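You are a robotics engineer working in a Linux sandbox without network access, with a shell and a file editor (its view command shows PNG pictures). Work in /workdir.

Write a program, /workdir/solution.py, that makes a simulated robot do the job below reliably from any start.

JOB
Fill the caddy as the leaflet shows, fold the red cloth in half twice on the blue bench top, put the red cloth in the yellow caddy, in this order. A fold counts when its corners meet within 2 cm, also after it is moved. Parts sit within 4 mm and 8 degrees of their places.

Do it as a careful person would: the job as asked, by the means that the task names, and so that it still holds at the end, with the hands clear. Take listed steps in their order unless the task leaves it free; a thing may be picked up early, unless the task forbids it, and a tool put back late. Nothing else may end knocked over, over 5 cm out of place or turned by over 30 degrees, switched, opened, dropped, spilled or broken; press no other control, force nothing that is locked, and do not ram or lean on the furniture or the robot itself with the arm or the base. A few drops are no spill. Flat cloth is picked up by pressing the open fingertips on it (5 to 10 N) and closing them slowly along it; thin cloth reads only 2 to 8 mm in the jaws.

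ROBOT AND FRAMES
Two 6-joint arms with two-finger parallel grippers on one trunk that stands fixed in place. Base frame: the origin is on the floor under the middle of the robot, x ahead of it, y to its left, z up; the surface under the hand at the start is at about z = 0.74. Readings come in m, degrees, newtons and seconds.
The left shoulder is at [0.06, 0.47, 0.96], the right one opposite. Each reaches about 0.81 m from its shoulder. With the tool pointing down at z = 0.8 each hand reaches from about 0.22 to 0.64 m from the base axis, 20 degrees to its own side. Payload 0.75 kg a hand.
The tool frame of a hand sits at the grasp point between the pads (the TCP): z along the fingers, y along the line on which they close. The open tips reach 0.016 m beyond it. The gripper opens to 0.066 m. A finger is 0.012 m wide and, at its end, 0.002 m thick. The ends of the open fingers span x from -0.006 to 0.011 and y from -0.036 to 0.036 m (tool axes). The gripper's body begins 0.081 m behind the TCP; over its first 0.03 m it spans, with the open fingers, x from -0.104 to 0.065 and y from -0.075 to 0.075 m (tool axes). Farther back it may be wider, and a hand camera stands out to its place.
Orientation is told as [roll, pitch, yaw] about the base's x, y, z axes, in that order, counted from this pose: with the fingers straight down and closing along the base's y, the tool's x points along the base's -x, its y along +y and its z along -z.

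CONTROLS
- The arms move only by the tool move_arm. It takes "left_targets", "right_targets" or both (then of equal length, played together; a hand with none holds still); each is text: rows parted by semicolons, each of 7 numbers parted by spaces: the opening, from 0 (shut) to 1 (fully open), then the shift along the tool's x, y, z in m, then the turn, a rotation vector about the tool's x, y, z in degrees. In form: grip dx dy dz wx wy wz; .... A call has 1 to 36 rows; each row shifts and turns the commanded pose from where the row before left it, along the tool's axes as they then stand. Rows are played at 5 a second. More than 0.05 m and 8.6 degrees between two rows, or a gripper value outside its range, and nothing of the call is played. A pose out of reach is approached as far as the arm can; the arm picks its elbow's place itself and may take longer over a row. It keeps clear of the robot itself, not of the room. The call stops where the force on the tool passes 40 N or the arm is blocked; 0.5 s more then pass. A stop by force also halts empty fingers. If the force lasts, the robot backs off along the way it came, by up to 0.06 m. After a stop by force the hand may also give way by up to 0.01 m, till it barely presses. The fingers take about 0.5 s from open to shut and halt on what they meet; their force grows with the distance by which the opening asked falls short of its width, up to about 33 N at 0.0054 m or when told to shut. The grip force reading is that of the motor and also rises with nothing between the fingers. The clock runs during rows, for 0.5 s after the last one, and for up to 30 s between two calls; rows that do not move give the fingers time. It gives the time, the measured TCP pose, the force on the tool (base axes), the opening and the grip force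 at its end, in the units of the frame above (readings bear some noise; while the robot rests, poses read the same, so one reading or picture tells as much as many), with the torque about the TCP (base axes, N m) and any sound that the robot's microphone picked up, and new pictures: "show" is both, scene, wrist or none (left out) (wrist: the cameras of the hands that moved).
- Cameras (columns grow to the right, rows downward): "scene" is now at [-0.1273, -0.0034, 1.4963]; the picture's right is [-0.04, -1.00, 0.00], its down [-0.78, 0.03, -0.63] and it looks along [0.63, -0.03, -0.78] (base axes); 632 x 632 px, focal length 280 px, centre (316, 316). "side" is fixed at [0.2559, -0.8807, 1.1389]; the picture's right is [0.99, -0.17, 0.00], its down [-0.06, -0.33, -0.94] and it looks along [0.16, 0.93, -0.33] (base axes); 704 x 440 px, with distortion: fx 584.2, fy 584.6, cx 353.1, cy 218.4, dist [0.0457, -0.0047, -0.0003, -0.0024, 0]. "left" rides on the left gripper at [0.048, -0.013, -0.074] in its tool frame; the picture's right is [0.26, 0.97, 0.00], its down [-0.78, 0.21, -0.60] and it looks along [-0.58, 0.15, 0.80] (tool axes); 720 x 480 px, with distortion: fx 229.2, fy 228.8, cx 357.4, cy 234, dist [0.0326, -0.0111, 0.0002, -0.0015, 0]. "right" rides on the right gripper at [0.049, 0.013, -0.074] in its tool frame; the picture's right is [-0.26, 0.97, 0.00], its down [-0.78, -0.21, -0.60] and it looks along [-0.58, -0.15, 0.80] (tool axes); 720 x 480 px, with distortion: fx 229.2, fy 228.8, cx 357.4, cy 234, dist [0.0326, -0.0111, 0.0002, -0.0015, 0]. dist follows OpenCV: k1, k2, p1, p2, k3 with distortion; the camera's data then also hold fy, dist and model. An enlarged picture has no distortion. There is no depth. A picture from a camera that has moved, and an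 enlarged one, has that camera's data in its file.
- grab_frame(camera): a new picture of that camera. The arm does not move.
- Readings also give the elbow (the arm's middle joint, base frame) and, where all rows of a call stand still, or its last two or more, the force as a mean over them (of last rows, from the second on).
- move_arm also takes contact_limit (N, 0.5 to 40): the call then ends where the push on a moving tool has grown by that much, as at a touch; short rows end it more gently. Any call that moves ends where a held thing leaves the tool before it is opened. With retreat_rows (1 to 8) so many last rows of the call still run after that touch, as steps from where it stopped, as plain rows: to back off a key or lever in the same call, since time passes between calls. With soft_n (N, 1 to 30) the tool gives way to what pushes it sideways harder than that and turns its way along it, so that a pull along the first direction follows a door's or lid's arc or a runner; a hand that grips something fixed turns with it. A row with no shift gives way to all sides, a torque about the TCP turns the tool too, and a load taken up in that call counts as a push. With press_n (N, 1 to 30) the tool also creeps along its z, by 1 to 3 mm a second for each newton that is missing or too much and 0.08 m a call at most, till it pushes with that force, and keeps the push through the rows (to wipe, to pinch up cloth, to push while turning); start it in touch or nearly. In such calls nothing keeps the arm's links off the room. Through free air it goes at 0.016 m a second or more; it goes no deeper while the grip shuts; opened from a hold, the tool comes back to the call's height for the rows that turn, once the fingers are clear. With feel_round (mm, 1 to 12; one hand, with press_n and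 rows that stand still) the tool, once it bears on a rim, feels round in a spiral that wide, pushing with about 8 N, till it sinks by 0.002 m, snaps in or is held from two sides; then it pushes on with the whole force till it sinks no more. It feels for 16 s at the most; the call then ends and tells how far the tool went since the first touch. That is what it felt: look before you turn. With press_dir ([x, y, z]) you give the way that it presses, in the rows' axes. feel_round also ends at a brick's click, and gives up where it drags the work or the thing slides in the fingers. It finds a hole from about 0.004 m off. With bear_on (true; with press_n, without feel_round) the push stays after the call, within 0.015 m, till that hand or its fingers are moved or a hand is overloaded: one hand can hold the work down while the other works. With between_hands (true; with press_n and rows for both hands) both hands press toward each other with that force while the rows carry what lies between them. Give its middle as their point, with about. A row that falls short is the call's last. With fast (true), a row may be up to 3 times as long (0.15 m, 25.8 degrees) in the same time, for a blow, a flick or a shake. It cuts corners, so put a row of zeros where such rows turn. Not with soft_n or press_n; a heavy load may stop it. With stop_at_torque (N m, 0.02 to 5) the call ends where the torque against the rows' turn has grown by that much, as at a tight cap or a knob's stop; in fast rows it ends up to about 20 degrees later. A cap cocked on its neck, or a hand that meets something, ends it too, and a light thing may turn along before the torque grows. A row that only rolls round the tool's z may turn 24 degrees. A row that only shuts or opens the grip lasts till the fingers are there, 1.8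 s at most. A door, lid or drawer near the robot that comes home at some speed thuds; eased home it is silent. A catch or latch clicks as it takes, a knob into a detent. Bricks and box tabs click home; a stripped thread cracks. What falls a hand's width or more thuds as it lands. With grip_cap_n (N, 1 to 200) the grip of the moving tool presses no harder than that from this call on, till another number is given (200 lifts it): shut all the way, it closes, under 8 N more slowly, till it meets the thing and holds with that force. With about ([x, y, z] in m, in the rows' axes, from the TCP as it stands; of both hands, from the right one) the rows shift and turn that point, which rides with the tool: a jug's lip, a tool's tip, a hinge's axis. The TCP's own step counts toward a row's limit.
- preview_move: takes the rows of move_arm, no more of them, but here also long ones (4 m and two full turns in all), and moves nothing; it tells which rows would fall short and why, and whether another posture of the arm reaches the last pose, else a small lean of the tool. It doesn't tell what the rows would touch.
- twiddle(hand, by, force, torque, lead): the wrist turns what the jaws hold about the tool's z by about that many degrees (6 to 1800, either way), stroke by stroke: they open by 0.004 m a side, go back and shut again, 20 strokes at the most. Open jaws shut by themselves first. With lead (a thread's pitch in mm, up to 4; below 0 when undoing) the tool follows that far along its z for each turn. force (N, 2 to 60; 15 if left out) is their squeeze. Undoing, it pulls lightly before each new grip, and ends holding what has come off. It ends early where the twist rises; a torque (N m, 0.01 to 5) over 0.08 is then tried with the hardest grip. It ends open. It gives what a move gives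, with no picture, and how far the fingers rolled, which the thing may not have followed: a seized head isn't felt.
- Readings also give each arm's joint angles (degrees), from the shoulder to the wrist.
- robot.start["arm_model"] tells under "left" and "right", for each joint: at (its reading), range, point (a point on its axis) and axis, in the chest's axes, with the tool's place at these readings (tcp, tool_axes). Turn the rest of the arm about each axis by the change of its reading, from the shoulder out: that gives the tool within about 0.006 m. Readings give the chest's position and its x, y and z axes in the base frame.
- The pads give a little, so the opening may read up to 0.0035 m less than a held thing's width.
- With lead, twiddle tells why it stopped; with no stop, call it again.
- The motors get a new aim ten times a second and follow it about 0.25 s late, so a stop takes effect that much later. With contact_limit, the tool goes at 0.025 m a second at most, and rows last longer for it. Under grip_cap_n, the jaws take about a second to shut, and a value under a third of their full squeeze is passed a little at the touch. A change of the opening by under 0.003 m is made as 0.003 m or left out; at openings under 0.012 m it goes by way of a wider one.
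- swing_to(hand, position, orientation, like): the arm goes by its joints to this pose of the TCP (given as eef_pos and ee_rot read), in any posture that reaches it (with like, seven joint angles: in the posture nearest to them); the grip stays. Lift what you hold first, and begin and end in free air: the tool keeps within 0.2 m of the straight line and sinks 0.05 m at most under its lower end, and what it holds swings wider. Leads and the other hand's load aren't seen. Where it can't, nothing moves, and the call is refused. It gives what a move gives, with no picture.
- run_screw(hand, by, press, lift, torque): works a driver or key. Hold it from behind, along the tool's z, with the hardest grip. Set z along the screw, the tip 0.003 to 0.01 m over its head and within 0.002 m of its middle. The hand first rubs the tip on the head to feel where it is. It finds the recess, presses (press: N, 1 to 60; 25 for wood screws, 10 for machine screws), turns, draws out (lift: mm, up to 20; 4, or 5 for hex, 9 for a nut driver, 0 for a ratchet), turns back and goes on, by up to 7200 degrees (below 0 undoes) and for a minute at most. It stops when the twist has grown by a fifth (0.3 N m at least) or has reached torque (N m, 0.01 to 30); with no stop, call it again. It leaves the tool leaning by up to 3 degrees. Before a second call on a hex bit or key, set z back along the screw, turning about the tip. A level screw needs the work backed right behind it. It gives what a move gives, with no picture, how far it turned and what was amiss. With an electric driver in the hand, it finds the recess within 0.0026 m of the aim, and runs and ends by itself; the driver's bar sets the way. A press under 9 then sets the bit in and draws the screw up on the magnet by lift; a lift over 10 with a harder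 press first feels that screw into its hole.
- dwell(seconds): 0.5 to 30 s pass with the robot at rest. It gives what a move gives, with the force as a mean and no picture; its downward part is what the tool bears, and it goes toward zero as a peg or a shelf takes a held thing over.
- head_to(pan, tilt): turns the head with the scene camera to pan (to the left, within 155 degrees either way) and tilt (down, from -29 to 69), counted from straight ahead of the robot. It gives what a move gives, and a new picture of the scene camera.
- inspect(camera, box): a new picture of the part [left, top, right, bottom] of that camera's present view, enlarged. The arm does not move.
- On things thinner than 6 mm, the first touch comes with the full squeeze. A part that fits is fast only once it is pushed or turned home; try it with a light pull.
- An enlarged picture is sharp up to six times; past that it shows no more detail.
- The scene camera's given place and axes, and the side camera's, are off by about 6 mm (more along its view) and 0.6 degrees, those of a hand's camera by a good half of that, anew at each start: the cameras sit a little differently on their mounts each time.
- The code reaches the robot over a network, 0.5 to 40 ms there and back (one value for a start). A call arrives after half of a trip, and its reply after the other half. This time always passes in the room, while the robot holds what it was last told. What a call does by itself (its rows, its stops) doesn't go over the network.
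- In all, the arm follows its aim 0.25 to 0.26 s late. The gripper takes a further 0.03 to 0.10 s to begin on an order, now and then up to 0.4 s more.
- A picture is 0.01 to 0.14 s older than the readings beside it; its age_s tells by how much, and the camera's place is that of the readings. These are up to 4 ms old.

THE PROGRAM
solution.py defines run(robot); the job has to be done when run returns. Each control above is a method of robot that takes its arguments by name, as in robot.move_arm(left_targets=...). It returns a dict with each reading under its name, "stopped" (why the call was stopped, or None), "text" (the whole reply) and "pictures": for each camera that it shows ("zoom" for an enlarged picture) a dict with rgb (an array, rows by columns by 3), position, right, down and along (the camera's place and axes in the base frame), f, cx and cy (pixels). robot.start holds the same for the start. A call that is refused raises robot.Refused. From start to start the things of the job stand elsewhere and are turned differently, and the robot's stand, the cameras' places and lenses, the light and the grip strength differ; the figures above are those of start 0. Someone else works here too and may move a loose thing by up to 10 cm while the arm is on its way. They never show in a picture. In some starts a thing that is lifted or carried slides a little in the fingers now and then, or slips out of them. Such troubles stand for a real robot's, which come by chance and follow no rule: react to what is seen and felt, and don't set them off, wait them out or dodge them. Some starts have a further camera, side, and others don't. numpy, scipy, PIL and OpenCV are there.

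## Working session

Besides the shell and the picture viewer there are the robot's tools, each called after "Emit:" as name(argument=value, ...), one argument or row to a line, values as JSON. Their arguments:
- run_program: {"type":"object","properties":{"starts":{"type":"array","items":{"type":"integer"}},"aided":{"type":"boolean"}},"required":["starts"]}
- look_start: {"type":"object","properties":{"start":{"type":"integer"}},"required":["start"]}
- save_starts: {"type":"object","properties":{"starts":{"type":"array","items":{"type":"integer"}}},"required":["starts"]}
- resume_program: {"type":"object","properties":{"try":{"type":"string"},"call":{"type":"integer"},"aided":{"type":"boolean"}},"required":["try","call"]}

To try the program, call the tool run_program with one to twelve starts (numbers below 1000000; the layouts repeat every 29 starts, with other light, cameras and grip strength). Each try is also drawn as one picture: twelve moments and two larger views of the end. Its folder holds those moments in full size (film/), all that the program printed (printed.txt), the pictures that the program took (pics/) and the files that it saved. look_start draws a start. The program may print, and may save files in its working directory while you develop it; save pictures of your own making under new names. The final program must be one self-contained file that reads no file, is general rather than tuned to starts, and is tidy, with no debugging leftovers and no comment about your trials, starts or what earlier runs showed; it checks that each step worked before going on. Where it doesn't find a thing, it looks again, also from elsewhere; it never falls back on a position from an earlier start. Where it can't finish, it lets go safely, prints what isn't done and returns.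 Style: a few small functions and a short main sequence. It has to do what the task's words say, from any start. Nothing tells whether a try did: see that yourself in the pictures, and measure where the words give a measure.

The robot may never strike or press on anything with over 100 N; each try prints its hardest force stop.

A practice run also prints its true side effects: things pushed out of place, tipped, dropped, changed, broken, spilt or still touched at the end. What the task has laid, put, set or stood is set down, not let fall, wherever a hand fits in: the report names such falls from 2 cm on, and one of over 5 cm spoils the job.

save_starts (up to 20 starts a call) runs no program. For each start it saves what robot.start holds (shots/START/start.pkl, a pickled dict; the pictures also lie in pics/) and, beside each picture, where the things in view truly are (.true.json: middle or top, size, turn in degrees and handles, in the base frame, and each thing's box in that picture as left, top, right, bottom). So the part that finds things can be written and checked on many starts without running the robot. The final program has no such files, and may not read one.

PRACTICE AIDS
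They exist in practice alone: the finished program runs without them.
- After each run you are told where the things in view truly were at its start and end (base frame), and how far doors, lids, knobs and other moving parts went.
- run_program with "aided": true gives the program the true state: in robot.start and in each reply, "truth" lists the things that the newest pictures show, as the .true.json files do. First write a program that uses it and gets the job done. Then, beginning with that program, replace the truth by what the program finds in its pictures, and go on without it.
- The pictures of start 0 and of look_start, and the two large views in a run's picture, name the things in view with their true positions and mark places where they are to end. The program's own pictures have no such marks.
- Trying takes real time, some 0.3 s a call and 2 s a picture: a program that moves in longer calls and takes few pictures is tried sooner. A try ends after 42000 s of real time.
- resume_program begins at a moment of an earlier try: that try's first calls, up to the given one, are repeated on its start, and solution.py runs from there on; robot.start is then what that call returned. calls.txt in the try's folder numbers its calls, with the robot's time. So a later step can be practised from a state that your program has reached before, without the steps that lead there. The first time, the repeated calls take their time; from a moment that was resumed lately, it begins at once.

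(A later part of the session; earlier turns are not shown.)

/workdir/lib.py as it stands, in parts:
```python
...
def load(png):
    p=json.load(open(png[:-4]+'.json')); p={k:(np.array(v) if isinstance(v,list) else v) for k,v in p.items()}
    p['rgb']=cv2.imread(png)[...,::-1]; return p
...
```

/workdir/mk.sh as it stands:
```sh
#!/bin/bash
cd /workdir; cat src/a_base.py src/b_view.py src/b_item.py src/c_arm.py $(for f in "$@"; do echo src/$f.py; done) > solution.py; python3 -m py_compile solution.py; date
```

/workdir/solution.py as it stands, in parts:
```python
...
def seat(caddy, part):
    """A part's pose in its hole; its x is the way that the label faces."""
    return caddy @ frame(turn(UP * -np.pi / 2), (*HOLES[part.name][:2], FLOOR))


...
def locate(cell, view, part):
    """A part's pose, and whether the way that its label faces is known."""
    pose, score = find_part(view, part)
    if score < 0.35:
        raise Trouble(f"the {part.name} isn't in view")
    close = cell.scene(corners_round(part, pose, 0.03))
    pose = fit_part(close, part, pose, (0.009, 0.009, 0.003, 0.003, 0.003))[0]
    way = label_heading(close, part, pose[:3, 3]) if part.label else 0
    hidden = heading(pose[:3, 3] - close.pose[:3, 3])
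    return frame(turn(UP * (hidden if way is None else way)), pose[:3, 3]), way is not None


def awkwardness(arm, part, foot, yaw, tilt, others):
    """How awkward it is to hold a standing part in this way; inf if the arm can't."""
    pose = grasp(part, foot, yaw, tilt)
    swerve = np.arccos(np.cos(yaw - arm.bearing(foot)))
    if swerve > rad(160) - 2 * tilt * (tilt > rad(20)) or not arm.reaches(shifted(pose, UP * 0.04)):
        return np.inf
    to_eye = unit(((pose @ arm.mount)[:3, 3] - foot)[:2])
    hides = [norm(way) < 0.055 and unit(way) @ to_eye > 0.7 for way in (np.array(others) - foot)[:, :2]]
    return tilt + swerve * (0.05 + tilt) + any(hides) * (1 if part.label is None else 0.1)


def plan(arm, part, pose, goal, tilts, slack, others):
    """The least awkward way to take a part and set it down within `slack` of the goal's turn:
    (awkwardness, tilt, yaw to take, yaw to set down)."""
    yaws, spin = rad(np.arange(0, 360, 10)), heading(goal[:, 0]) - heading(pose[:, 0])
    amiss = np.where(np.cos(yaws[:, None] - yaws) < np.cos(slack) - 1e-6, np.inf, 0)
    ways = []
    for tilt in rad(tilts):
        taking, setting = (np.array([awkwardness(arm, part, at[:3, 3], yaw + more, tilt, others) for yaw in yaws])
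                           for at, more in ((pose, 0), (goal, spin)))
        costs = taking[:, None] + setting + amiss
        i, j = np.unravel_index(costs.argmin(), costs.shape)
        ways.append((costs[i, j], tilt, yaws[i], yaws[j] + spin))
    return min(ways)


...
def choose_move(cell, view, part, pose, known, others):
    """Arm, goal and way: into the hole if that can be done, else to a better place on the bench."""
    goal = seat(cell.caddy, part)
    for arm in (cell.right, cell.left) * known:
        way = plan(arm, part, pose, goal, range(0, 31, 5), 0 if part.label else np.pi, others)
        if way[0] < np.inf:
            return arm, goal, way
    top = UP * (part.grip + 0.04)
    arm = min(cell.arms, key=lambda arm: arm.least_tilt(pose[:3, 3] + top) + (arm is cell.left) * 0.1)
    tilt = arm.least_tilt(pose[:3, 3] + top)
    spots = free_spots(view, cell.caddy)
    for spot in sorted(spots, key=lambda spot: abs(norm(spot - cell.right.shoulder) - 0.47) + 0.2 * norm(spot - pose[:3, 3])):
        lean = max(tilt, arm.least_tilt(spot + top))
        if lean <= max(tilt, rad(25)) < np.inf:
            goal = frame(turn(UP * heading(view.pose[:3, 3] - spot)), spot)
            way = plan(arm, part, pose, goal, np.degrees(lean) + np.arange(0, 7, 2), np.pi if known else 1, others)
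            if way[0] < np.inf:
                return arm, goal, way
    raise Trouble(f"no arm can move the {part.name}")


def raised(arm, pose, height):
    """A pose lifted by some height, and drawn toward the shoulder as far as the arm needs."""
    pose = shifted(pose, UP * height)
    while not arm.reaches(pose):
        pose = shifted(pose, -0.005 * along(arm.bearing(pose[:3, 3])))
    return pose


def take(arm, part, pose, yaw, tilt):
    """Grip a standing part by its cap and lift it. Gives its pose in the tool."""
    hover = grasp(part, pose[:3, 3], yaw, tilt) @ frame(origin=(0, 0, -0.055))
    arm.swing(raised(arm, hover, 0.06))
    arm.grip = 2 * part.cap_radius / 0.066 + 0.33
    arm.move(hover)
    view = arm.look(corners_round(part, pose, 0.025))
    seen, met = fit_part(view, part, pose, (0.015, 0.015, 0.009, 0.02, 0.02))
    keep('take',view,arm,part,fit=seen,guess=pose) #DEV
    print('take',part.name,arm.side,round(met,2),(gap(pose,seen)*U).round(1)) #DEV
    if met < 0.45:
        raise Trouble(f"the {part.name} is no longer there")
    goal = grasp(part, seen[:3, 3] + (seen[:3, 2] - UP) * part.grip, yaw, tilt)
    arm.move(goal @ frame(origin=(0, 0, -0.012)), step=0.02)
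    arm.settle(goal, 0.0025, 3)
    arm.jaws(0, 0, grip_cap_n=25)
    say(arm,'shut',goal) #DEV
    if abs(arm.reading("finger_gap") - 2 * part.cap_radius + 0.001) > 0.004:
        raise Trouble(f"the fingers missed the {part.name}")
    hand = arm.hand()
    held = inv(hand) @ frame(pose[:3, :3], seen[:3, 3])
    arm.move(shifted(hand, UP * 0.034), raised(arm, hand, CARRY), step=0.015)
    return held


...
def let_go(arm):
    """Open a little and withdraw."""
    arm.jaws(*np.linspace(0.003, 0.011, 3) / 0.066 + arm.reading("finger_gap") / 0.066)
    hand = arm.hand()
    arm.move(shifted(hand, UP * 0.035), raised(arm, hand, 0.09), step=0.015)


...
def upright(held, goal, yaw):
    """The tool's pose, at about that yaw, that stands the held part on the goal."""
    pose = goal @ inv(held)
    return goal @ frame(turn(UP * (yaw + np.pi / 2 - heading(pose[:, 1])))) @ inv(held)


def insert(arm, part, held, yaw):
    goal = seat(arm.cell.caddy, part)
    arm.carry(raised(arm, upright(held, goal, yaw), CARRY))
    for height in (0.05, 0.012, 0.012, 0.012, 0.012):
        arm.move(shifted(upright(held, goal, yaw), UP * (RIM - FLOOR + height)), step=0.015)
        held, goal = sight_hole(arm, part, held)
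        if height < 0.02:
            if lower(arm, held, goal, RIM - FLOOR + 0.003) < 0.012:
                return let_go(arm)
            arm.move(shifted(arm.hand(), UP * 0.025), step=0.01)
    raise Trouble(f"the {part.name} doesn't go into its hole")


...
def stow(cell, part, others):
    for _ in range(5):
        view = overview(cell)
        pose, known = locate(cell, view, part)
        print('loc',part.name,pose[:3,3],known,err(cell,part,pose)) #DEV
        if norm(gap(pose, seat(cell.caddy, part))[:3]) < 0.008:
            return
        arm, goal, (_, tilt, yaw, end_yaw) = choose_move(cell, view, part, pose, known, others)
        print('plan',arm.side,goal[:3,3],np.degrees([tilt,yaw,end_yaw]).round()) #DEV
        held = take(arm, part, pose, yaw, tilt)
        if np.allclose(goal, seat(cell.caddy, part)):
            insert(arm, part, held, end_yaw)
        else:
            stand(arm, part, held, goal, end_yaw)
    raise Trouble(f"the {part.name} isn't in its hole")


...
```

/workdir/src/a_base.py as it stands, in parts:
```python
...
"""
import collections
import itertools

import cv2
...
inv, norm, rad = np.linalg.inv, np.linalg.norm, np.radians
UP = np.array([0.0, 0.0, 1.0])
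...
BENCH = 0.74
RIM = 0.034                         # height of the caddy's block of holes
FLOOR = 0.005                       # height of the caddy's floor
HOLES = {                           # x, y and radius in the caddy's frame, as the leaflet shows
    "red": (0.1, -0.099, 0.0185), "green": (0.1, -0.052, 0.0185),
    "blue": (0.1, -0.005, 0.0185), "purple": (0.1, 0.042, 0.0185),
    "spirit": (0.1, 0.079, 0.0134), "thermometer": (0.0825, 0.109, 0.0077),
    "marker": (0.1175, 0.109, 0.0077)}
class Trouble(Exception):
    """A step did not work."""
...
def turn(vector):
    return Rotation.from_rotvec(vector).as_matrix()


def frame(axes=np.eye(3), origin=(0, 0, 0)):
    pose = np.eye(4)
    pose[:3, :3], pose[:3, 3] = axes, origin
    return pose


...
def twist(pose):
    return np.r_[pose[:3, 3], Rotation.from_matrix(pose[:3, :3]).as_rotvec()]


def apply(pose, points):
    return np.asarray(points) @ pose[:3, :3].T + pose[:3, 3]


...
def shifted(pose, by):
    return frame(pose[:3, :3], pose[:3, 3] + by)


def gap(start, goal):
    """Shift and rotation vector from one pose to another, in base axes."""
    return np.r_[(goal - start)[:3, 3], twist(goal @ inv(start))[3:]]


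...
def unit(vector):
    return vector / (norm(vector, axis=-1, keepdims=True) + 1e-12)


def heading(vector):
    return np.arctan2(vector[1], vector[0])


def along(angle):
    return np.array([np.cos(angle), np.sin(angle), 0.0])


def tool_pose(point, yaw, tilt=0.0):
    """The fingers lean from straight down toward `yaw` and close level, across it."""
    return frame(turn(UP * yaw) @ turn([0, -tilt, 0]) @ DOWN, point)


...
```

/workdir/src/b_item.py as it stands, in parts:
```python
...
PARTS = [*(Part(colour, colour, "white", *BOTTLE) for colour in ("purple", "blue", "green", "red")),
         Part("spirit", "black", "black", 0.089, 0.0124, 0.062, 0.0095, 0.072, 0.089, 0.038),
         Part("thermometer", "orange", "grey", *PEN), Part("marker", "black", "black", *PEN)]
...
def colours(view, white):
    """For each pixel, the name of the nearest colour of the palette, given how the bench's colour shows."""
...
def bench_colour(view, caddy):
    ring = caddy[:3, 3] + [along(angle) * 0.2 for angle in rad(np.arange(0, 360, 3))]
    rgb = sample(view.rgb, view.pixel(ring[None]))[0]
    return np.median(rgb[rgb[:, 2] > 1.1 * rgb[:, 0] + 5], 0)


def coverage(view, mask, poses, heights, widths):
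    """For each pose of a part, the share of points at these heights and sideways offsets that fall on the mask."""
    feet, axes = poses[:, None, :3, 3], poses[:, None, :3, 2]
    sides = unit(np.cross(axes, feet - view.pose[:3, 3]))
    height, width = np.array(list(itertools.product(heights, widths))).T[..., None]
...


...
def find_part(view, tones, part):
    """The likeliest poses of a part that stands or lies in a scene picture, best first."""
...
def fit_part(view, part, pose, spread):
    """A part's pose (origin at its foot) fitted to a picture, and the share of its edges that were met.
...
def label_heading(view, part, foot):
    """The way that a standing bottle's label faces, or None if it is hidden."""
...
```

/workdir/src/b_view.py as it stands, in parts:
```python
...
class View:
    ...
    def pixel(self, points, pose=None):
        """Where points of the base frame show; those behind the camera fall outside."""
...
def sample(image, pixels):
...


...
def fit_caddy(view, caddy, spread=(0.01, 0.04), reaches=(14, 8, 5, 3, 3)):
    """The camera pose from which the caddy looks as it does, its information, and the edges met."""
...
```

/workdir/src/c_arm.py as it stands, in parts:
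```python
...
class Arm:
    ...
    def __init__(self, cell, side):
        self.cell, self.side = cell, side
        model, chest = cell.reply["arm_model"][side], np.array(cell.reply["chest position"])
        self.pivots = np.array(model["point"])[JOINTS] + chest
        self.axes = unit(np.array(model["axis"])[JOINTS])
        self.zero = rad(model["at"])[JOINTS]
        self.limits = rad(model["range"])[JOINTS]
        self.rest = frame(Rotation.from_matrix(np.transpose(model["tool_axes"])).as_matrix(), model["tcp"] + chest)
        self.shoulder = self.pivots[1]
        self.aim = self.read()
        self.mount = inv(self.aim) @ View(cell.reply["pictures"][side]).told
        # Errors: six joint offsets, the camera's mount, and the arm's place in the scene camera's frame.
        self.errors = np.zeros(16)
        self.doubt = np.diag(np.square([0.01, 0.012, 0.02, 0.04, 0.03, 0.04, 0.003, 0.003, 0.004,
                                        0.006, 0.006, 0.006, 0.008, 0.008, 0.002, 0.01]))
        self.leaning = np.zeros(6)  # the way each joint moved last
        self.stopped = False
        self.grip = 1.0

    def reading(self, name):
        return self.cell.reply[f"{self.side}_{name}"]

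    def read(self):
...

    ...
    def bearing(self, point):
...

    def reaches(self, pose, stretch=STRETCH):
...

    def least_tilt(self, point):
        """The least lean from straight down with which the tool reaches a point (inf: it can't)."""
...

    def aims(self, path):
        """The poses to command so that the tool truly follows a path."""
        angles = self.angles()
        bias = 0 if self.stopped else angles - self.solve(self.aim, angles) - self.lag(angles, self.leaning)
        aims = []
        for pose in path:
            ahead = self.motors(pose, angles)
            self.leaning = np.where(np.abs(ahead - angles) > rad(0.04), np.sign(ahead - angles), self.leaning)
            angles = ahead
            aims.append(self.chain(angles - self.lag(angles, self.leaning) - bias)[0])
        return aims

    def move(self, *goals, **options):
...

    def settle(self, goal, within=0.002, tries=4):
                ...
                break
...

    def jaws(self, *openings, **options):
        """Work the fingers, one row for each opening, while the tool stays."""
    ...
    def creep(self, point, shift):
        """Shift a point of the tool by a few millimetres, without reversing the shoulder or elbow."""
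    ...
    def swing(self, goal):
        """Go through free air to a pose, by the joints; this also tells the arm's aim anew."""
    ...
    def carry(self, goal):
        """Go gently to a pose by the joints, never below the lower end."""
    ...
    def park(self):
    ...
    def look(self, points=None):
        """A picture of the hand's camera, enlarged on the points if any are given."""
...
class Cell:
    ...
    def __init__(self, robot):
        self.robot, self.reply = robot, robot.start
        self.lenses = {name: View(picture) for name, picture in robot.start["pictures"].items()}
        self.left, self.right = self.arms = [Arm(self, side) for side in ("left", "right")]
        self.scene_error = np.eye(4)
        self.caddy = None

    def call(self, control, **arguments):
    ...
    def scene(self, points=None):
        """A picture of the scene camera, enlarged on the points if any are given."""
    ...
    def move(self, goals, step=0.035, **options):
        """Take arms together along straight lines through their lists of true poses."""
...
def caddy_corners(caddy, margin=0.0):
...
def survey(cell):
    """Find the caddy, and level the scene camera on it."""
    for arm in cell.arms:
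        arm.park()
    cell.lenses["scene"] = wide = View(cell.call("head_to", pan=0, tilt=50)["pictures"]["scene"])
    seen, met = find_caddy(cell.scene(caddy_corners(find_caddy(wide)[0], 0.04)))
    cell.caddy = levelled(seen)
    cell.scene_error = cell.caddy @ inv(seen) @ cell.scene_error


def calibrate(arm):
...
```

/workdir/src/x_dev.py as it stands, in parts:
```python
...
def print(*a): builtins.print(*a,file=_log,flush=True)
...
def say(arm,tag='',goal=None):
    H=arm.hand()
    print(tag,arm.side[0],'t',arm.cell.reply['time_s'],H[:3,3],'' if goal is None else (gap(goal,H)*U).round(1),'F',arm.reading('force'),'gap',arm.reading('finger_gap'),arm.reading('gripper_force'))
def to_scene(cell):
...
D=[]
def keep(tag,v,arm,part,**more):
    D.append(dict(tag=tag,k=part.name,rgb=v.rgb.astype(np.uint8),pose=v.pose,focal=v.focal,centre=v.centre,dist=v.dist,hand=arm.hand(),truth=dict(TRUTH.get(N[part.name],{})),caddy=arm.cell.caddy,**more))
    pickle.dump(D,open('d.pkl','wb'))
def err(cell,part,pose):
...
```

```bash
cd /workdir; cat > src/d_fill.py <<'EOF'
# ---------------------------------------------------------------- filling the caddy

CARRY = 0.115                       # how far a part is lifted to pass over the others


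def corners_round(part, pose, margin):
    reach = part.radius + margin
    return apply(pose, list(itertools.product((-reach, reach), (-reach, reach), (-0.01, part.height + 0.005))))


def seat(caddy, part):
    """A part's pose in its hole; its x is the way that the label faces."""
    return caddy @ frame(turn(UP * -np.pi / 2), (*HOLES[part.name][:2], FLOOR))


def grasp(part, foot, yaw, tilt):
    return tool_pose(foot + UP * part.grip, yaw, tilt)


def work_area(cell):
    y = cell.caddy[1, 3]
    return np.array(list(itertools.product((0.2, 0.7), (y - 0.36, y + 0.5), (BENCH, BENCH + 0.12))))


def overview(cell):
    """A scene picture of the work area; if the caddy has been moved, it is found anew."""
    for arm in cell.arms:
        arm.park()
    view, corners = cell.scene(work_area(cell)), caddy_corners(cell.caddy)
    eye, _, met = fit_caddy(view, cell.caddy, (0.003, 0.005))
    print('over',met.sum(),np.abs(view.pixel(corners, eye) - view.pixel(corners)).max().round(1)) #DEV
    if met.sum() < 80 or np.abs(view.pixel(corners, eye) - view.pixel(corners)).max() > 3:
        survey(cell)
        view = cell.scene(work_area(cell))
    return view


def seated(cell, part):
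    """Whether a part's cap shows where it belongs."""
    goal = seat(cell.caddy, part)
    view = cell.scene(corners_round(part, goal, 0.03))
    cover = coverage(view, colours(view, cell.white) == part.cap, goal[None],
                     np.linspace(part.cap_foot + 0.003, part.height, 5), np.linspace(-0.6, 0.6, 5) * part.cap_radius)
    print('seated',part.name,cover,err(cell,part,goal)) #DEV
    return cover[0] > 0.5


def lookouts(cell, view):
    """Pictures to search in, each with its camera: the scene's, then the hands' from above."""
    yield view, cell.scene
    for arm, y in ((cell.right, cell.caddy[1, 3]), (cell.left, cell.caddy[1, 3] + 0.35)):
        point = np.array([0.3, np.clip(y, arm.shoulder[1] - 0.4, arm.shoulder[1] + 0.4), 1.1])
        arm.swing(tool_pose(point, 0, rad(-15)))
        yield arm.look(work_area(cell)), arm.look
        arm.park()


def locate(cell, view, part):
    """A part's pose, and whether the way that its label faces is known."""
    for view, camera in lookouts(cell, view):
        for score, pose in find_part(view, colours(view, cell.white), part):
            close = camera(corners_round(part, pose, 0.03))
            standing = pose[2, 2] > 0.5
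            pose, share = fit_part(close, part, pose, (0.012, 0.012, 0.003, 0.003, 0.003) if standing else
                                   (0.008, 0.008, 0.012, 0.1, 0.1))
            print('cand',part.name,round(score,2),round(share,2),standing,pose[:3,3]) #DEV
            if share > 0.47 and not standing:
                raise Trouble(f"the {part.name} is lying")
            if share > 0.47:
                way = label_heading(close, part, pose[:3, 3]) if part.label else 0
                hidden = heading(pose[:3, 3] - close.pose[:3, 3])
                return frame(turn(UP * (hidden if way is None else way)), pose[:3, 3]), way is not None
    raise Trouble(f"the {part.name} isn't in view")


def awkwardness(arm, part, foot, yaw, tilt):
    """How awkward it is to hold a standing part in this way; inf if the arm can't."""
    pose = grasp(part, foot, yaw, tilt)
    swerve = np.arccos(np.cos(yaw - arm.bearing(foot)))
    if swerve > rad(160) - 2 * tilt * (tilt > rad(20)) or not arm.reaches(shifted(pose, UP * 0.04)):
        return np.inf
    to_eye = unit(((pose @ arm.mount)[:3, 3] - foot)[:2])
    ways = [(seat(arm.cell.caddy, other)[:3, 3] - foot)[:2] for other in PARTS[:PARTS.index(part)]]
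    hidden = any(norm(way) < 0.055 and unit(way) @ to_eye > 0.7 for way in ways)
    return tilt + swerve * (0.05 + tilt) + hidden * (0.1 if part.label else 1)


def plan(arm, part, pose, goal, tilts, slack):
    """The least awkward way to take a part and set it down within `slack` of the goal's turn:
    (awkwardness, tilt, yaw to take, yaw to set down)."""
    yaws, spin = rad(np.arange(0, 360, 10)), heading(goal[:, 0]) - heading(pose[:, 0])
    amiss = np.where(np.cos(yaws[:, None] - yaws) < np.cos(slack) - 1e-6, np.inf, 0)
    ways = []
    for tilt in rad(tilts):
        taking, setting = (np.array([awkwardness(arm, part, at[:3, 3], yaw + more, tilt) for yaw in yaws])
                           for at, more in ((pose, 0), (goal, spin)))
        costs = taking[:, None] + setting + amiss
        i, j = np.unravel_index(costs.argmin(), costs.shape)
        ways.append((costs[i, j], tilt, yaws[i], yaws[j] + spin))
    return min(ways)


def free_spots(cell, view):
    """Points of the bench and of the caddy's bay with nothing near them."""
    tones = colours(view, cell.white)
    bench = np.array(list(itertools.product(np.arange(0.28, 0.56, 0.02), np.arange(-0.7, 0.3, 0.02), [BENCH])))
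    bay = apply(cell.caddy, list(itertools.product((-0.09, -0.06, -0.03), (-0.08, -0.04, 0, 0.04, 0.08), [FLOOR])))
    round_them = [along(angle) * reach for angle in rad(np.arange(0, 360, 20)) for reach in (0.01, 0.022, 0.034)]
    return np.concatenate([spots[sample(np.float32(tones == colour), view.pixel(spots[:, None] + round_them)).min(1) > 0.5]
                           for spots, colour in ((bench, "bench"), (bay, "yellow"))])


def choose_move(cell, spots, part, pose, known):
    """Arm, goal and way: into the hole if that can be done, else to a better place on the bench."""
    goal, foot = seat(cell.caddy, part), pose[:3, 3]
    for arm in (cell.right, cell.left) * known:
        way = plan(arm, part, pose, goal, range(0, 31, 5), 0 if part.label else np.pi)
        if way[0] < np.inf:
            return arm, goal, way
    top = UP * (part.grip + 0.04)
    arm = min(cell.arms, key=lambda arm: arm.least_tilt(foot + top) + (arm is cell.left) * 0.1)
    leans = np.array([(max(arm.least_tilt(at + top) for at in (foot, spot)), cell.right.least_tilt(spot + top)) for spot in spots])
    costs = leans.sum(1) + np.abs(norm(spots - cell.right.shoulder, axis=1) - 0.47) + 0.2 * norm(spots - foot, axis=1)
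    for i in np.argsort(costs)[:np.isfinite(costs).sum()]:
        goal = frame(turn(UP * heading(cell.lenses["scene"].told[:3, 3] - spots[i])), spots[i])
        way = plan(arm, part, pose, goal, np.degrees(leans[i, 0]) + np.arange(0, 7, 2), np.pi if known else 1)
        if way[0] < np.inf:
            return arm, goal, way
    raise Trouble(f"no arm can move the {part.name}")


def take(arm, part, pose, yaw, tilt):
    """Grip a standing part by its cap and lift it."""
    hover = grasp(part, pose[:3, 3], yaw, tilt) @ frame(origin=(0, 0, -0.055))
    arm.swing(arm.raised(hover, 0.06))
    arm.grip = 2 * part.cap_radius / 0.066 + 0.33
    arm.move(hover)
    view = arm.look(corners_round(part, pose, 0.025))
    seen, share = fit_part(view, part, pose, (0.015, 0.015, 0.009, 0.02, 0.02))
    keep('take',view,arm,part,fit=seen,guess=pose) #DEV
    print('take',part.name,arm.side,round(share,2),(gap(pose,seen)*U).round(1)) #DEV
    if share < 0.45:
        raise Trouble(f"the {part.name} is no longer there")
    goal = grasp(part, seen[:3, 3] + (seen[:3, 2] - UP) * part.grip, yaw, tilt)
    arm.move(goal @ frame(origin=(0, 0, -0.012)), step=0.02)
    arm.settle(goal, 0.0025, 3)
    arm.jaws(0, 0, grip_cap_n=25)
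    say(arm,'shut',goal) #DEV
    if abs(arm.reading("finger_gap") - 2 * part.cap_radius + 0.001) > 0.004:
        raise Trouble(f"the fingers missed the {part.name}")
    hand = arm.hand()
    arm.held = inv(hand) @ frame(pose[:3, :3], seen[:3, 3])
    arm.move(shifted(hand, UP * 0.034), arm.raised(hand, CARRY), step=0.015)


def sight_held(arm, part, points=()):
    """Measure how the part lies in the fingers, in a picture that also holds the points."""
    hand = arm.hand()
    view = arm.look([*corners_round(part, hand @ arm.held, 0.02), *points])
    for spread in ((0.005, 0.005, 0.005, 0.04, 0.04), (0.008, 0.008, 0.015, 0.25, 0.25)):
        pose, share = fit_part(view, part, hand @ arm.held, spread)
        print('held',round(share,2),(twist(inv(hand@arm.held)@pose)*U).round(1)) #DEV
        keep('held',view,arm,part,fit=pose,guess=hand@arm.held) #DEV
        if share > 0.45:
            arm.held = inv(hand) @ pose
            return view
    raise Trouble(f"the {part.name} isn't seen in the fingers")


def sight_hole(arm, part):
    """Look at the held part over the caddy. Gives its seat, as the arm would go to it."""
    caddy = arm.cell.caddy
    view = sight_held(arm, part, corners_round(part, seat(caddy, part), 0.04)[::2] + UP * RIM)
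    eye, _, met = fit_caddy(view, caddy)
    print('hole',met.sum(),(gap(view.pose,eye)*U).round(1)) #DEV
    if met.sum() < 30:
        raise Trouble(f"the hole for the {part.name} isn't in sight")
    return seat(view.pose @ inv(eye) @ caddy, part)


def upright(arm, goal, yaw):
    """The tool's pose, at about that yaw, that stands the held part on the goal."""
    pose = goal @ inv(arm.held)
    return goal @ frame(turn(UP * (yaw + np.pi / 2 - heading(pose[:, 1])))) @ inv(arm.held)


def lower(arm, goal, mouth):
    """Lower the held part's foot to the goal, or till it meets something; it is brought dead on line
    at the height of the hole's mouth. Gives the height that is left."""
    lagging, foot = 0, (arm.hand() @ arm.held)[:3, 3]
    for _ in range(40):
        miss, height = goal[:3, 3] - foot, foot[2] - goal[2, 3]
        if height < 0.001 or lagging > 0.0045:
            break
        inside = height < mouth - 0.005
        off_line = 0 < height - mouth < 0.005 and norm(miss[:2]) > 0.0006 and lagging < 0.002
        drop = min(height, 0.005) if inside else 0 if off_line else 0.002
        arm.creep(arm.held[:3, 3], np.r_[miss[:2] * (0 if inside else 0.8), -drop])
        before, foot = foot, (arm.hand() @ arm.held)[:3, 3]
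        lagging = max(0, 0.9 * lagging + drop - before[2] + foot[2])
        print('  low',((foot-goal[:3,3])*1e3).round(1),drop,round(lagging*1e3,1),arm.reading('force')) #DEV
    return foot[2] - goal[2, 3]


def let_go(arm):
    """Open a little and withdraw."""
    arm.jaws(*(np.linspace(0.003, 0.011, 3) + min(arm.reading("finger_gap"), 0.055)) / 0.066)
    arm.held, hand = None, arm.hand()
    arm.move(shifted(hand, UP * 0.035), arm.raised(hand, 0.09), step=0.015)


def insert(arm, part, yaw):
    goal = seat(arm.cell.caddy, part)
    arm.carry(arm.raised(upright(arm, goal, yaw), CARRY))
    for height in (0.05, 0.012, 0.012, 0.012, 0.012):
        arm.move(shifted(upright(arm, goal, yaw), UP * (RIM - FLOOR + height)), step=0.015)
        goal = sight_hole(arm, part)
        if height < 0.02:
            left = lower(arm, goal, RIM - FLOOR)
            print('left',round(left*1e3,1)) #DEV
            if left < 0.012:
                return let_go(arm)
            arm.move(shifted(arm.hand(), UP * 0.025), step=0.01)
    raise Trouble(f"the {part.name} doesn't go into its hole")


def stand(arm, part, goal, yaw):
    """Stand the held part on the bench."""
    arm.carry(arm.raised(upright(arm, goal, yaw), CARRY))
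    arm.move(shifted(upright(arm, goal, yaw), UP * 0.04), step=0.015)
    with contextlib.suppress(Trouble):
        sight_held(arm, part)
    arm.move(shifted(upright(arm, goal, yaw), UP * 0.016), step=0.015)
    lower(arm, shifted(goal, UP * -0.02), -1)
    let_go(arm)


def recover(arm, part, spots):
    """After a mishap: stand what the hand still holds on a free spot, and withdraw."""
    hand = arm.hand()
    if arm.held is None or arm.reading("finger_gap") < 0.008:
        return let_go(arm)
    arm.move(shifted(hand, UP * 0.034), arm.raised(hand, 0.08), step=0.015)
    for spot in sorted(spots, key=lambda spot: norm(spot - hand[:3, 3])):
        if arm.reaches(shifted(upright(arm, frame(origin=spot), arm.bearing(spot)), UP * 0.04)):
            return stand(arm, part, frame(origin=spot), arm.bearing(spot))
    raise Trouble(f"there is no place to put the {part.name} down")


def stow(cell, part):
    """Bring a part into its hole, by way of the bench where it has to be turned or handed over."""
    view = overview(cell)
    for _ in range(7):
        spots, (pose, known) = free_spots(cell, view), locate(cell, view, part)
        print('loc',part.name,pose[:3,3],known,err(cell,part,pose)) #DEV
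        arm, goal, (_, tilt, yaw, end_yaw) = choose_move(cell, spots, part, pose, known)
        print('plan',arm.side,goal[:3,3],np.degrees([tilt,yaw,end_yaw]).round()) #DEV
        direct = np.allclose(goal, seat(cell.caddy, part))
        try:
            take(arm, part, pose, yaw, tilt)
            insert(arm, part, end_yaw) if direct else stand(arm, part, goal, end_yaw)
        except Trouble as trouble:
            print(f"{trouble}; trying again")
            recover(arm, part, spots)
        view = overview(cell)
        if direct and seated(cell, part):
            return
    raise Trouble(f"the {part.name} isn't in its hole")


def fill(cell):
    for part in PARTS:
        stow(cell, part)


EOF
python3 - <<'EOF'
s=open('src/a_base.py').read()
s=s.replace("import collections\n","import collections\nimport contextlib\n"); open('src/a_base.py','w').write(s)
s=open('src/c_arm.py').read()
s=s.replace('''        self.grip = 1.0

''','''        self.grip = 1.0
        self.held = None            # the pose of a held part in the tool's frame

''',1)
s=s.replace('''    def aims(self, path):''','''    def raised(self, pose, height):
        """A pose lifted by some height, and drawn toward the shoulder as far as the arm needs."""
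        pose = shifted(pose, UP * height)
        while not self.reaches(pose):
            pose = shifted(pose, -0.005 * along(self.bearing(pose[:3, 3])))
        return pose

    def aims(self, path):''')
s=s.replace("        self.caddy = None\n","        self.caddy = self.white = None\n")
s=s.replace('''    cell.scene_error = cell.caddy @ inv(seen) @ cell.scene_error
''','''    cell.scene_error = cell.caddy @ inv(seen) @ cell.scene_error
    cell.white = bench_colour(wide, cell.caddy)
''')
open('src/c_arm.py','w').write(s)
s=open('src/x_dev.py').read()
s=s.replace("rgb=v.rgb.astype(np.uint8),","rgb=cv2.imencode('.png',v.rgb.astype(np.uint8))[1],")
s=s.replace("    pickle.dump(D,open('d.pkl','wb'))","    pickle.dump(D[-1],open('d.pkl','ab'))")
open('src/x_dev.py','w').write(s)
EOF
cat >> lib.py <<'EOF'

def kept(run):
    out=[]; f=open(f'runs/{run}/d.pkl','rb')
    while True:
        try: d=pickle.load(f)
        except EOFError: return out
        d['rgb']=cv2.imdecode(d['rgb'],1); out.append(d)
EOF
cat > lg.sh <<'EOF'
#!/bin/bash
# lg.sh run pattern
for d in /workdir/runs/$1*; do echo "== $(basename $d)"; grep -E "$2" $d/log.txt | sed 's/array//g' | cut -c1-${3:-170}; done
EOF
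chmod +x lg.sh; ./mk.sh d_fill x_dev e11
```

```text
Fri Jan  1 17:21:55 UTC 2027
```

Emit:
run_program(
  starts=[4,8,41,44,45,47],
  aided=true,
)

```text
start 4: the program ran to its end; ended at 73 s after 72 calls; force stops 0; side effects: caddy purple is still touched; picture: runs/018_start4/film.png
truly, at the start (base frame, m): red capped bottle middle [0.252, -0.052, 0.782], turned -31.0 degrees; green capped bottle middle [0.256, 0.159, 0.782], turned 145.0 degrees; blue capped bottle middle [0.381, -0.259, 0.782], turned -142.0 degrees; purple capped bottle middle [0.441, 0.159, 0.782], turned 21.0 degrees; small spirit bottle middle [0.338, 0.136, 0.785], turned -162.0 degrees; thermometer case middle [0.622, 0.222, 0.807], turned -84.0 degrees; black labelling marker middle [0.617, 0.27, 0.807], turned -84.0 degrees; red cloth middle [0.404, 0.432, 0.741], its own corners [[0.226, 0.61, 0.741], [0.275, 0.23, 0.742], [0.573, 0.26, 0.741], [0.523, 0.638, 0.741]], 100% lying open; blue bench top top [0.56, 0.305, 0.74], turned -90.0 degrees; yellow caddy top [0.468, -0.044, 0.745], turned -177.0 degrees; yellow caddy middle [0.44, -0.045, 0.757], turned -177.0 degrees; pen stand middle [0.62, 0.246, 0.755], turned -84.0 degrees; leaflet middle [0.776, 0.413, 0.873], turned -86.0 degrees
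truly, at the end (base frame, m): red capped bottle middle [0.252, -0.052, 0.782], turned -31.0 degrees; green capped bottle middle [0.256, 0.159, 0.782], turned 145.0 degrees; blue capped bottle middle [0.381, -0.259, 0.782], turned -142.0 degrees; purple capped bottle middle [0.342, -0.094, 0.852], turned -177.0 degrees; small spirit bottle middle [0.338, 0.136, 0.785], turned -162.0 degrees; thermometer case middle [0.622, 0.222, 0.807], turned -84.0 degrees; black labelling marker middle [0.617, 0.27, 0.807], turned -84.0 degrees; red cloth middle [0.404, 0.432, 0.741], its own corners [[0.226, 0.61, 0.741], [0.275, 0.23, 0.742], [0.573, 0.26, 0.741], [0.523, 0.638, 0.741]], 100% lying open; blue bench top top [0.56, 0.305, 0.74], turned -90.0 degrees; yellow caddy top [0.468, -0.044, 0.745], turned -177.0 degrees; yellow caddy middle [0.44, -0.045, 0.757], turned -177.0 degrees; blue cool pack middle [0.31, -0.705, 0.748], turned -6.0 degrees

start 8: the program ran to its end; ended at 328 s after 321 calls; force stops 0; side effects: none; picture: runs/018_start8/film.png
truly, at the start (base frame, m): red capped bottle middle [0.301, -0.214, 0.782], turned -134.0 degrees; green capped bottle middle [0.348, 0.022, 0.782], turned -23.0 degrees; blue capped bottle middle [0.331, -0.366, 0.782], turned 43.0 degrees; purple capped bottle middle [0.292, -0.295, 0.782], turned -166.0 degrees; small spirit bottle middle [0.321, -0.09, 0.785], turned 96.0 degrees; thermometer case middle [0.649, 0.074, 0.807], turned -92.0 degrees; black labelling marker middle [0.65, 0.122, 0.807], turned -92.0 degrees; red cloth middle [0.459, 0.298, 0.741], its own corners [[0.291, 0.485, 0.741], [0.32, 0.103, 0.742], [0.618, 0.117, 0.741], [0.589, 0.498, 0.741]], 100% lying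 open; blue bench top top [0.61, 0.155, 0.74], turned -90.0 degrees; yellow caddy top [0.575, -0.189, 0.745], turned -130.0 degrees; pen stand middle [0.65, 0.098, 0.755], turned -92.0 degrees; yellow caddy middle [0.557, -0.21, 0.757], turned -130.0 degrees
truly, at the end (base frame, m): red capped bottle middle [0.417, -0.222, 0.787], turned -130.0 degrees; green capped bottle middle [0.453, -0.254, 0.787], turned -131.0 degrees; blue capped bottle middle [0.488, -0.284, 0.787], turned -130.0 degrees; purple capped bottle middle [0.525, -0.314, 0.787], turned -130.0 degrees; small spirit bottle middle [0.554, -0.338, 0.789], turned -126.0 degrees; thermometer case middle [0.469, -0.064, 0.802], turned -115.0 degrees; black labelling marker middle [0.65, 0.121, 0.807], turned -92.0 degrees; red cloth middle [0.459, 0.298, 0.741], its own corners [[0.291, 0.485, 0.741], [0.32, 0.103, 0.742], [0.618, 0.117, 0.741], [0.589, 0.498, 0.741]], 100% lying open; blue bench top top [0.61, 0.155, 0.74], turned -90.0 degrees; yellow caddy top [0.575, -0.189, 0.745], turned -130.0 degrees; blue cool pack middle [0.36, -0.855, 0.748], turned -6.0 degrees

start 41: the program ran to its end; ended at 752 s after 733 calls; force stops 0; side effects: none; picture: runs/018_start41/film.png
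truly, at the start (base frame, m): red capped bottle middle [0.269, -0.446, 0.782], turned -63.0 degrees; green capped bottle middle [0.274, -0.356, 0.782], turned -107.0 degrees; blue capped bottle middle [0.263, -0.554, 0.782], turned -49.0 degrees; purple capped bottle middle [0.42, -0.227, 0.782], turned 9.0 degrees; small spirit bottle middle [0.35, -0.222, 0.785], turned 122.0 degrees; thermometer case middle [0.643, -0.229, 0.807], turned -94.0 degrees; black labelling marker middle [0.646, -0.182, 0.807], turned -94.0 degrees; red cloth middle [0.415, 0.072, 0.741], its own corners [[0.259, 0.269, 0.741], [0.263, -0.113, 0.742], [0.562, -0.119, 0.741], [0.558, 0.263, 0.741]], 100% lying open; blue bench top top [0.56, -0.095, 0.74], turned -90.0 degrees; yellow caddy top [0.467, -0.477, 0.745], turned 75.0 degrees; yellow caddy middle [0.474, -0.45, 0.757], turned 75.0 degrees; leaflet middle [0.682, 0.088, 0.873], turned -89.0 degrees; pen stand middle [0.645, -0.205, 0.755], turned -94.0 degrees
truly, at the end (base frame, m): red capped bottle middle [0.597, -0.38, 0.787], turned 74.0 degrees; green capped bottle middle [0.55, -0.368, 0.787], turned 76.0 degrees; blue capped bottle middle [0.506, -0.354, 0.787], turned 75.0 degrees; purple capped bottle middle [0.459, -0.342, 0.787], turned 78.0 degrees; small spirit bottle middle [0.415, -0.241, 0.785], turned -138.0 degrees; thermometer case middle [0.643, -0.229, 0.807], turned -94.0 degrees; black labelling marker middle [0.646, -0.182, 0.807], turned -94.0 degrees; red cloth middle [0.415, 0.072, 0.741], its own corners [[0.259, 0.269, 0.741], [0.263, -0.113, 0.742], [0.562, -0.119, 0.741], [0.558, 0.263, 0.741]], 100% lying open; blue bench top top [0.56, -0.095, 0.74], turned -90.0 degrees; yellow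 caddy top [0.467, -0.477, 0.745], turned 75.0 degrees; yellow caddy middle [0.474, -0.45, 0.757], turned 75.0 degrees

start 44: the program ran to its end; ended at 491 s after 450 calls; force stops 0; side effects: none; picture: runs/018_start44/film.png
truly, at the start (base frame, m): red capped bottle middle [0.269, -0.39, 0.782], turned 78.0 degrees; green capped bottle middle [0.504, -0.156, 0.782], turned 27.0 degrees; blue capped bottle middle [0.258, -0.124, 0.782], turned -127.0 degrees; purple capped bottle middle [0.266, -0.27, 0.782], turned -100.0 degrees; small spirit bottle middle [0.333, -0.142, 0.785], turned -177.0 degrees; thermometer case middle [0.601, -0.099, 0.807], turned -97.0 degrees; black labelling marker middle [0.606, -0.051, 0.807], turned -97.0 degrees; red cloth middle [0.405, 0.165, 0.741], its own corners [[0.226, 0.342, 0.741], [0.277, -0.037, 0.742], [0.574, -0.007, 0.741], [0.524, 0.372, 0.741]], 100% lying open; blue bench top top [0.56, 0.005, 0.74], turned -90.0 degrees; yellow caddy top [0.47, -0.416, 0.745], turned 52.0 degrees; yellow caddy middle [0.487, -0.394, 0.757], turned 52.0 degrees; pen stand middle [0.603, -0.075, 0.755], turned -97.0 degrees
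truly, at the end (base frame, m): red capped bottle middle [0.269, -0.39, 0.782], turned 78.0 degrees; green capped bottle middle [0.504, -0.156, 0.782], turned 27.0 degrees; blue capped bottle middle [0.424, -0.571, 0.782], turned -73.0 degrees; purple capped bottle middle [0.517, -0.29, 0.787], turned 55.0 degrees; small spirit bottle middle [0.333, -0.142, 0.785], turned -177.0 degrees; thermometer case middle [0.601, -0.099, 0.807], turned -97.0 degrees; black labelling marker middle [0.606, -0.051, 0.807], turned -97.0 degrees; red cloth middle [0.405, 0.165, 0.741], its own corners [[0.226, 0.342, 0.741], [0.277, -0.037, 0.742], [0.574, -0.007, 0.741], [0.524, 0.372, 0.741]], 100% lying open; blue bench top top [0.56, 0.005, 0.74], turned -90.0 degrees; yellow caddy top [0.47, -0.416, 0.745], turned 52.0 degrees

start 45: the program ran to its end; ended at 307 s after 306 calls; force stops 0; side effects: none; picture: runs/018_start45/film.png
truly, at the start (base frame, m): red capped bottle middle [0.245, -0.377, 0.782], turned -179.0 degrees; green capped bottle middle [0.29, -0.186, 0.782], turned -55.0 degrees; blue capped bottle middle [0.268, -0.467, 0.782], turned 67.0 degrees; purple capped bottle middle [0.285, -0.256, 0.782], turned -70.0 degrees; small spirit bottle middle [0.296, -0.33, 0.785], turned 51.0 degrees; thermometer case middle [0.594, -0.124, 0.807], turned -88.0 degrees; black labelling marker middle [0.593, -0.076, 0.807], turned -88.0 degrees; red cloth middle [0.383, 0.118, 0.741], its own corners [[0.239, 0.324, 0.741], [0.221, -0.058, 0.742], [0.518, -0.081, 0.741], [0.537, 0.3, 0.741]], 100% lying open; blue bench top top [0.56, 0.005, 0.74], turned -90.0 degrees; yellow caddy top [0.521, -0.32, 0.745], turned -121.0 degrees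; yellow caddy middle [0.507, -0.344, 0.757], turned -121.0 degrees; pen stand middle [0.593, -0.1, 0.755], turned -88.0 degrees
truly, at the end (base frame, m): red capped bottle middle [0.371, -0.379, 0.787], turned -121.0 degrees; green capped bottle middle [0.411, -0.403, 0.787], turned -121.0 degrees; blue capped bottle middle [0.452, -0.427, 0.787], turned -122.0 degrees; purple capped bottle middle [0.492, -0.451, 0.787], turned -122.0 degrees; small spirit bottle middle [0.453, -0.278, 0.79], turned -66.0 degrees; thermometer case middle [0.594, -0.124, 0.807], turned -88.0 degrees; black labelling marker middle [0.593, -0.076, 0.807], turned -88.0 degrees; red cloth middle [0.383, 0.118, 0.741], its own corners [[0.239, 0.324, 0.741], [0.221, -0.058, 0.742], [0.518, -0.081, 0.741], [0.537, 0.3, 0.741]], 100% lying open; blue bench top top [0.56, 0.005, 0.74], turned -90.0 degrees; yellow caddy top [0.521, -0.32, 0.745], turned -121.0 degrees

start 47: the program ran to its end; ended at 371 s after 368 calls; force stops 0; side effects: none; picture: runs/018_start47/film.png
truly, at the start (base frame, m): red capped bottle middle [0.262, -0.442, 0.782], turned -156.0 degrees; green capped bottle middle [0.267, -0.274, 0.782], turned 77.0 degrees; blue capped bottle middle [0.276, -0.057, 0.782], turned 17.0 degrees; purple capped bottle middle [0.418, -0.019, 0.782], turned -122.0 degrees; small spirit bottle middle [0.265, -0.355, 0.785], turned -49.0 degrees; thermometer case middle [0.607, 0.036, 0.807], turned -89.0 degrees; black labelling marker middle [0.605, 0.084, 0.807], turned -89.0 degrees; red cloth middle [0.407, 0.264, 0.741], its own corners [[0.26, 0.468, 0.741], [0.247, 0.086, 0.742], [0.545, 0.067, 0.741], [0.558, 0.448, 0.741]],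 100% lying open; blue bench top top [0.56, 0.105, 0.74], turned -90.0 degrees; yellow caddy top [0.531, -0.277, 0.745], turned 139.0 degrees; yellow caddy middle [0.51, -0.259, 0.757], turned 139.0 degrees
truly, at the end (base frame, m): red capped bottle middle [0.498, -0.119, 0.787], turned 139.0 degrees; green capped bottle middle [0.467, -0.155, 0.787], turned 141.0 degrees; blue capped bottle middle [0.438, -0.19, 0.787], turned 143.0 degrees; purple capped bottle middle [0.406, -0.226, 0.787], turned 140.0 degrees; small spirit bottle middle [0.383, -0.255, 0.789], turned 143.0 degrees; thermometer case middle [0.376, -0.288, 0.807], turned -129.0 degrees; black labelling marker middle [0.349, -0.266, 0.808], turned -133.0 degrees; red cloth middle [0.407, 0.264, 0.741], its own corners [[0.26, 0.468, 0.741], [0.247, 0.086, 0.742], [0.545, 0.067, 0.741], [0.558, 0.448, 0.741]], 100% lying open; blue bench top top [0.56, 0.105, 0.74], turned -90.0 degrees; yellow caddy top [0.531, -0.277, 0.745], turned 139.0 degrees; blue cool pack middle [0.31, -0.905, 0.748], turned -6.0 degrees
```

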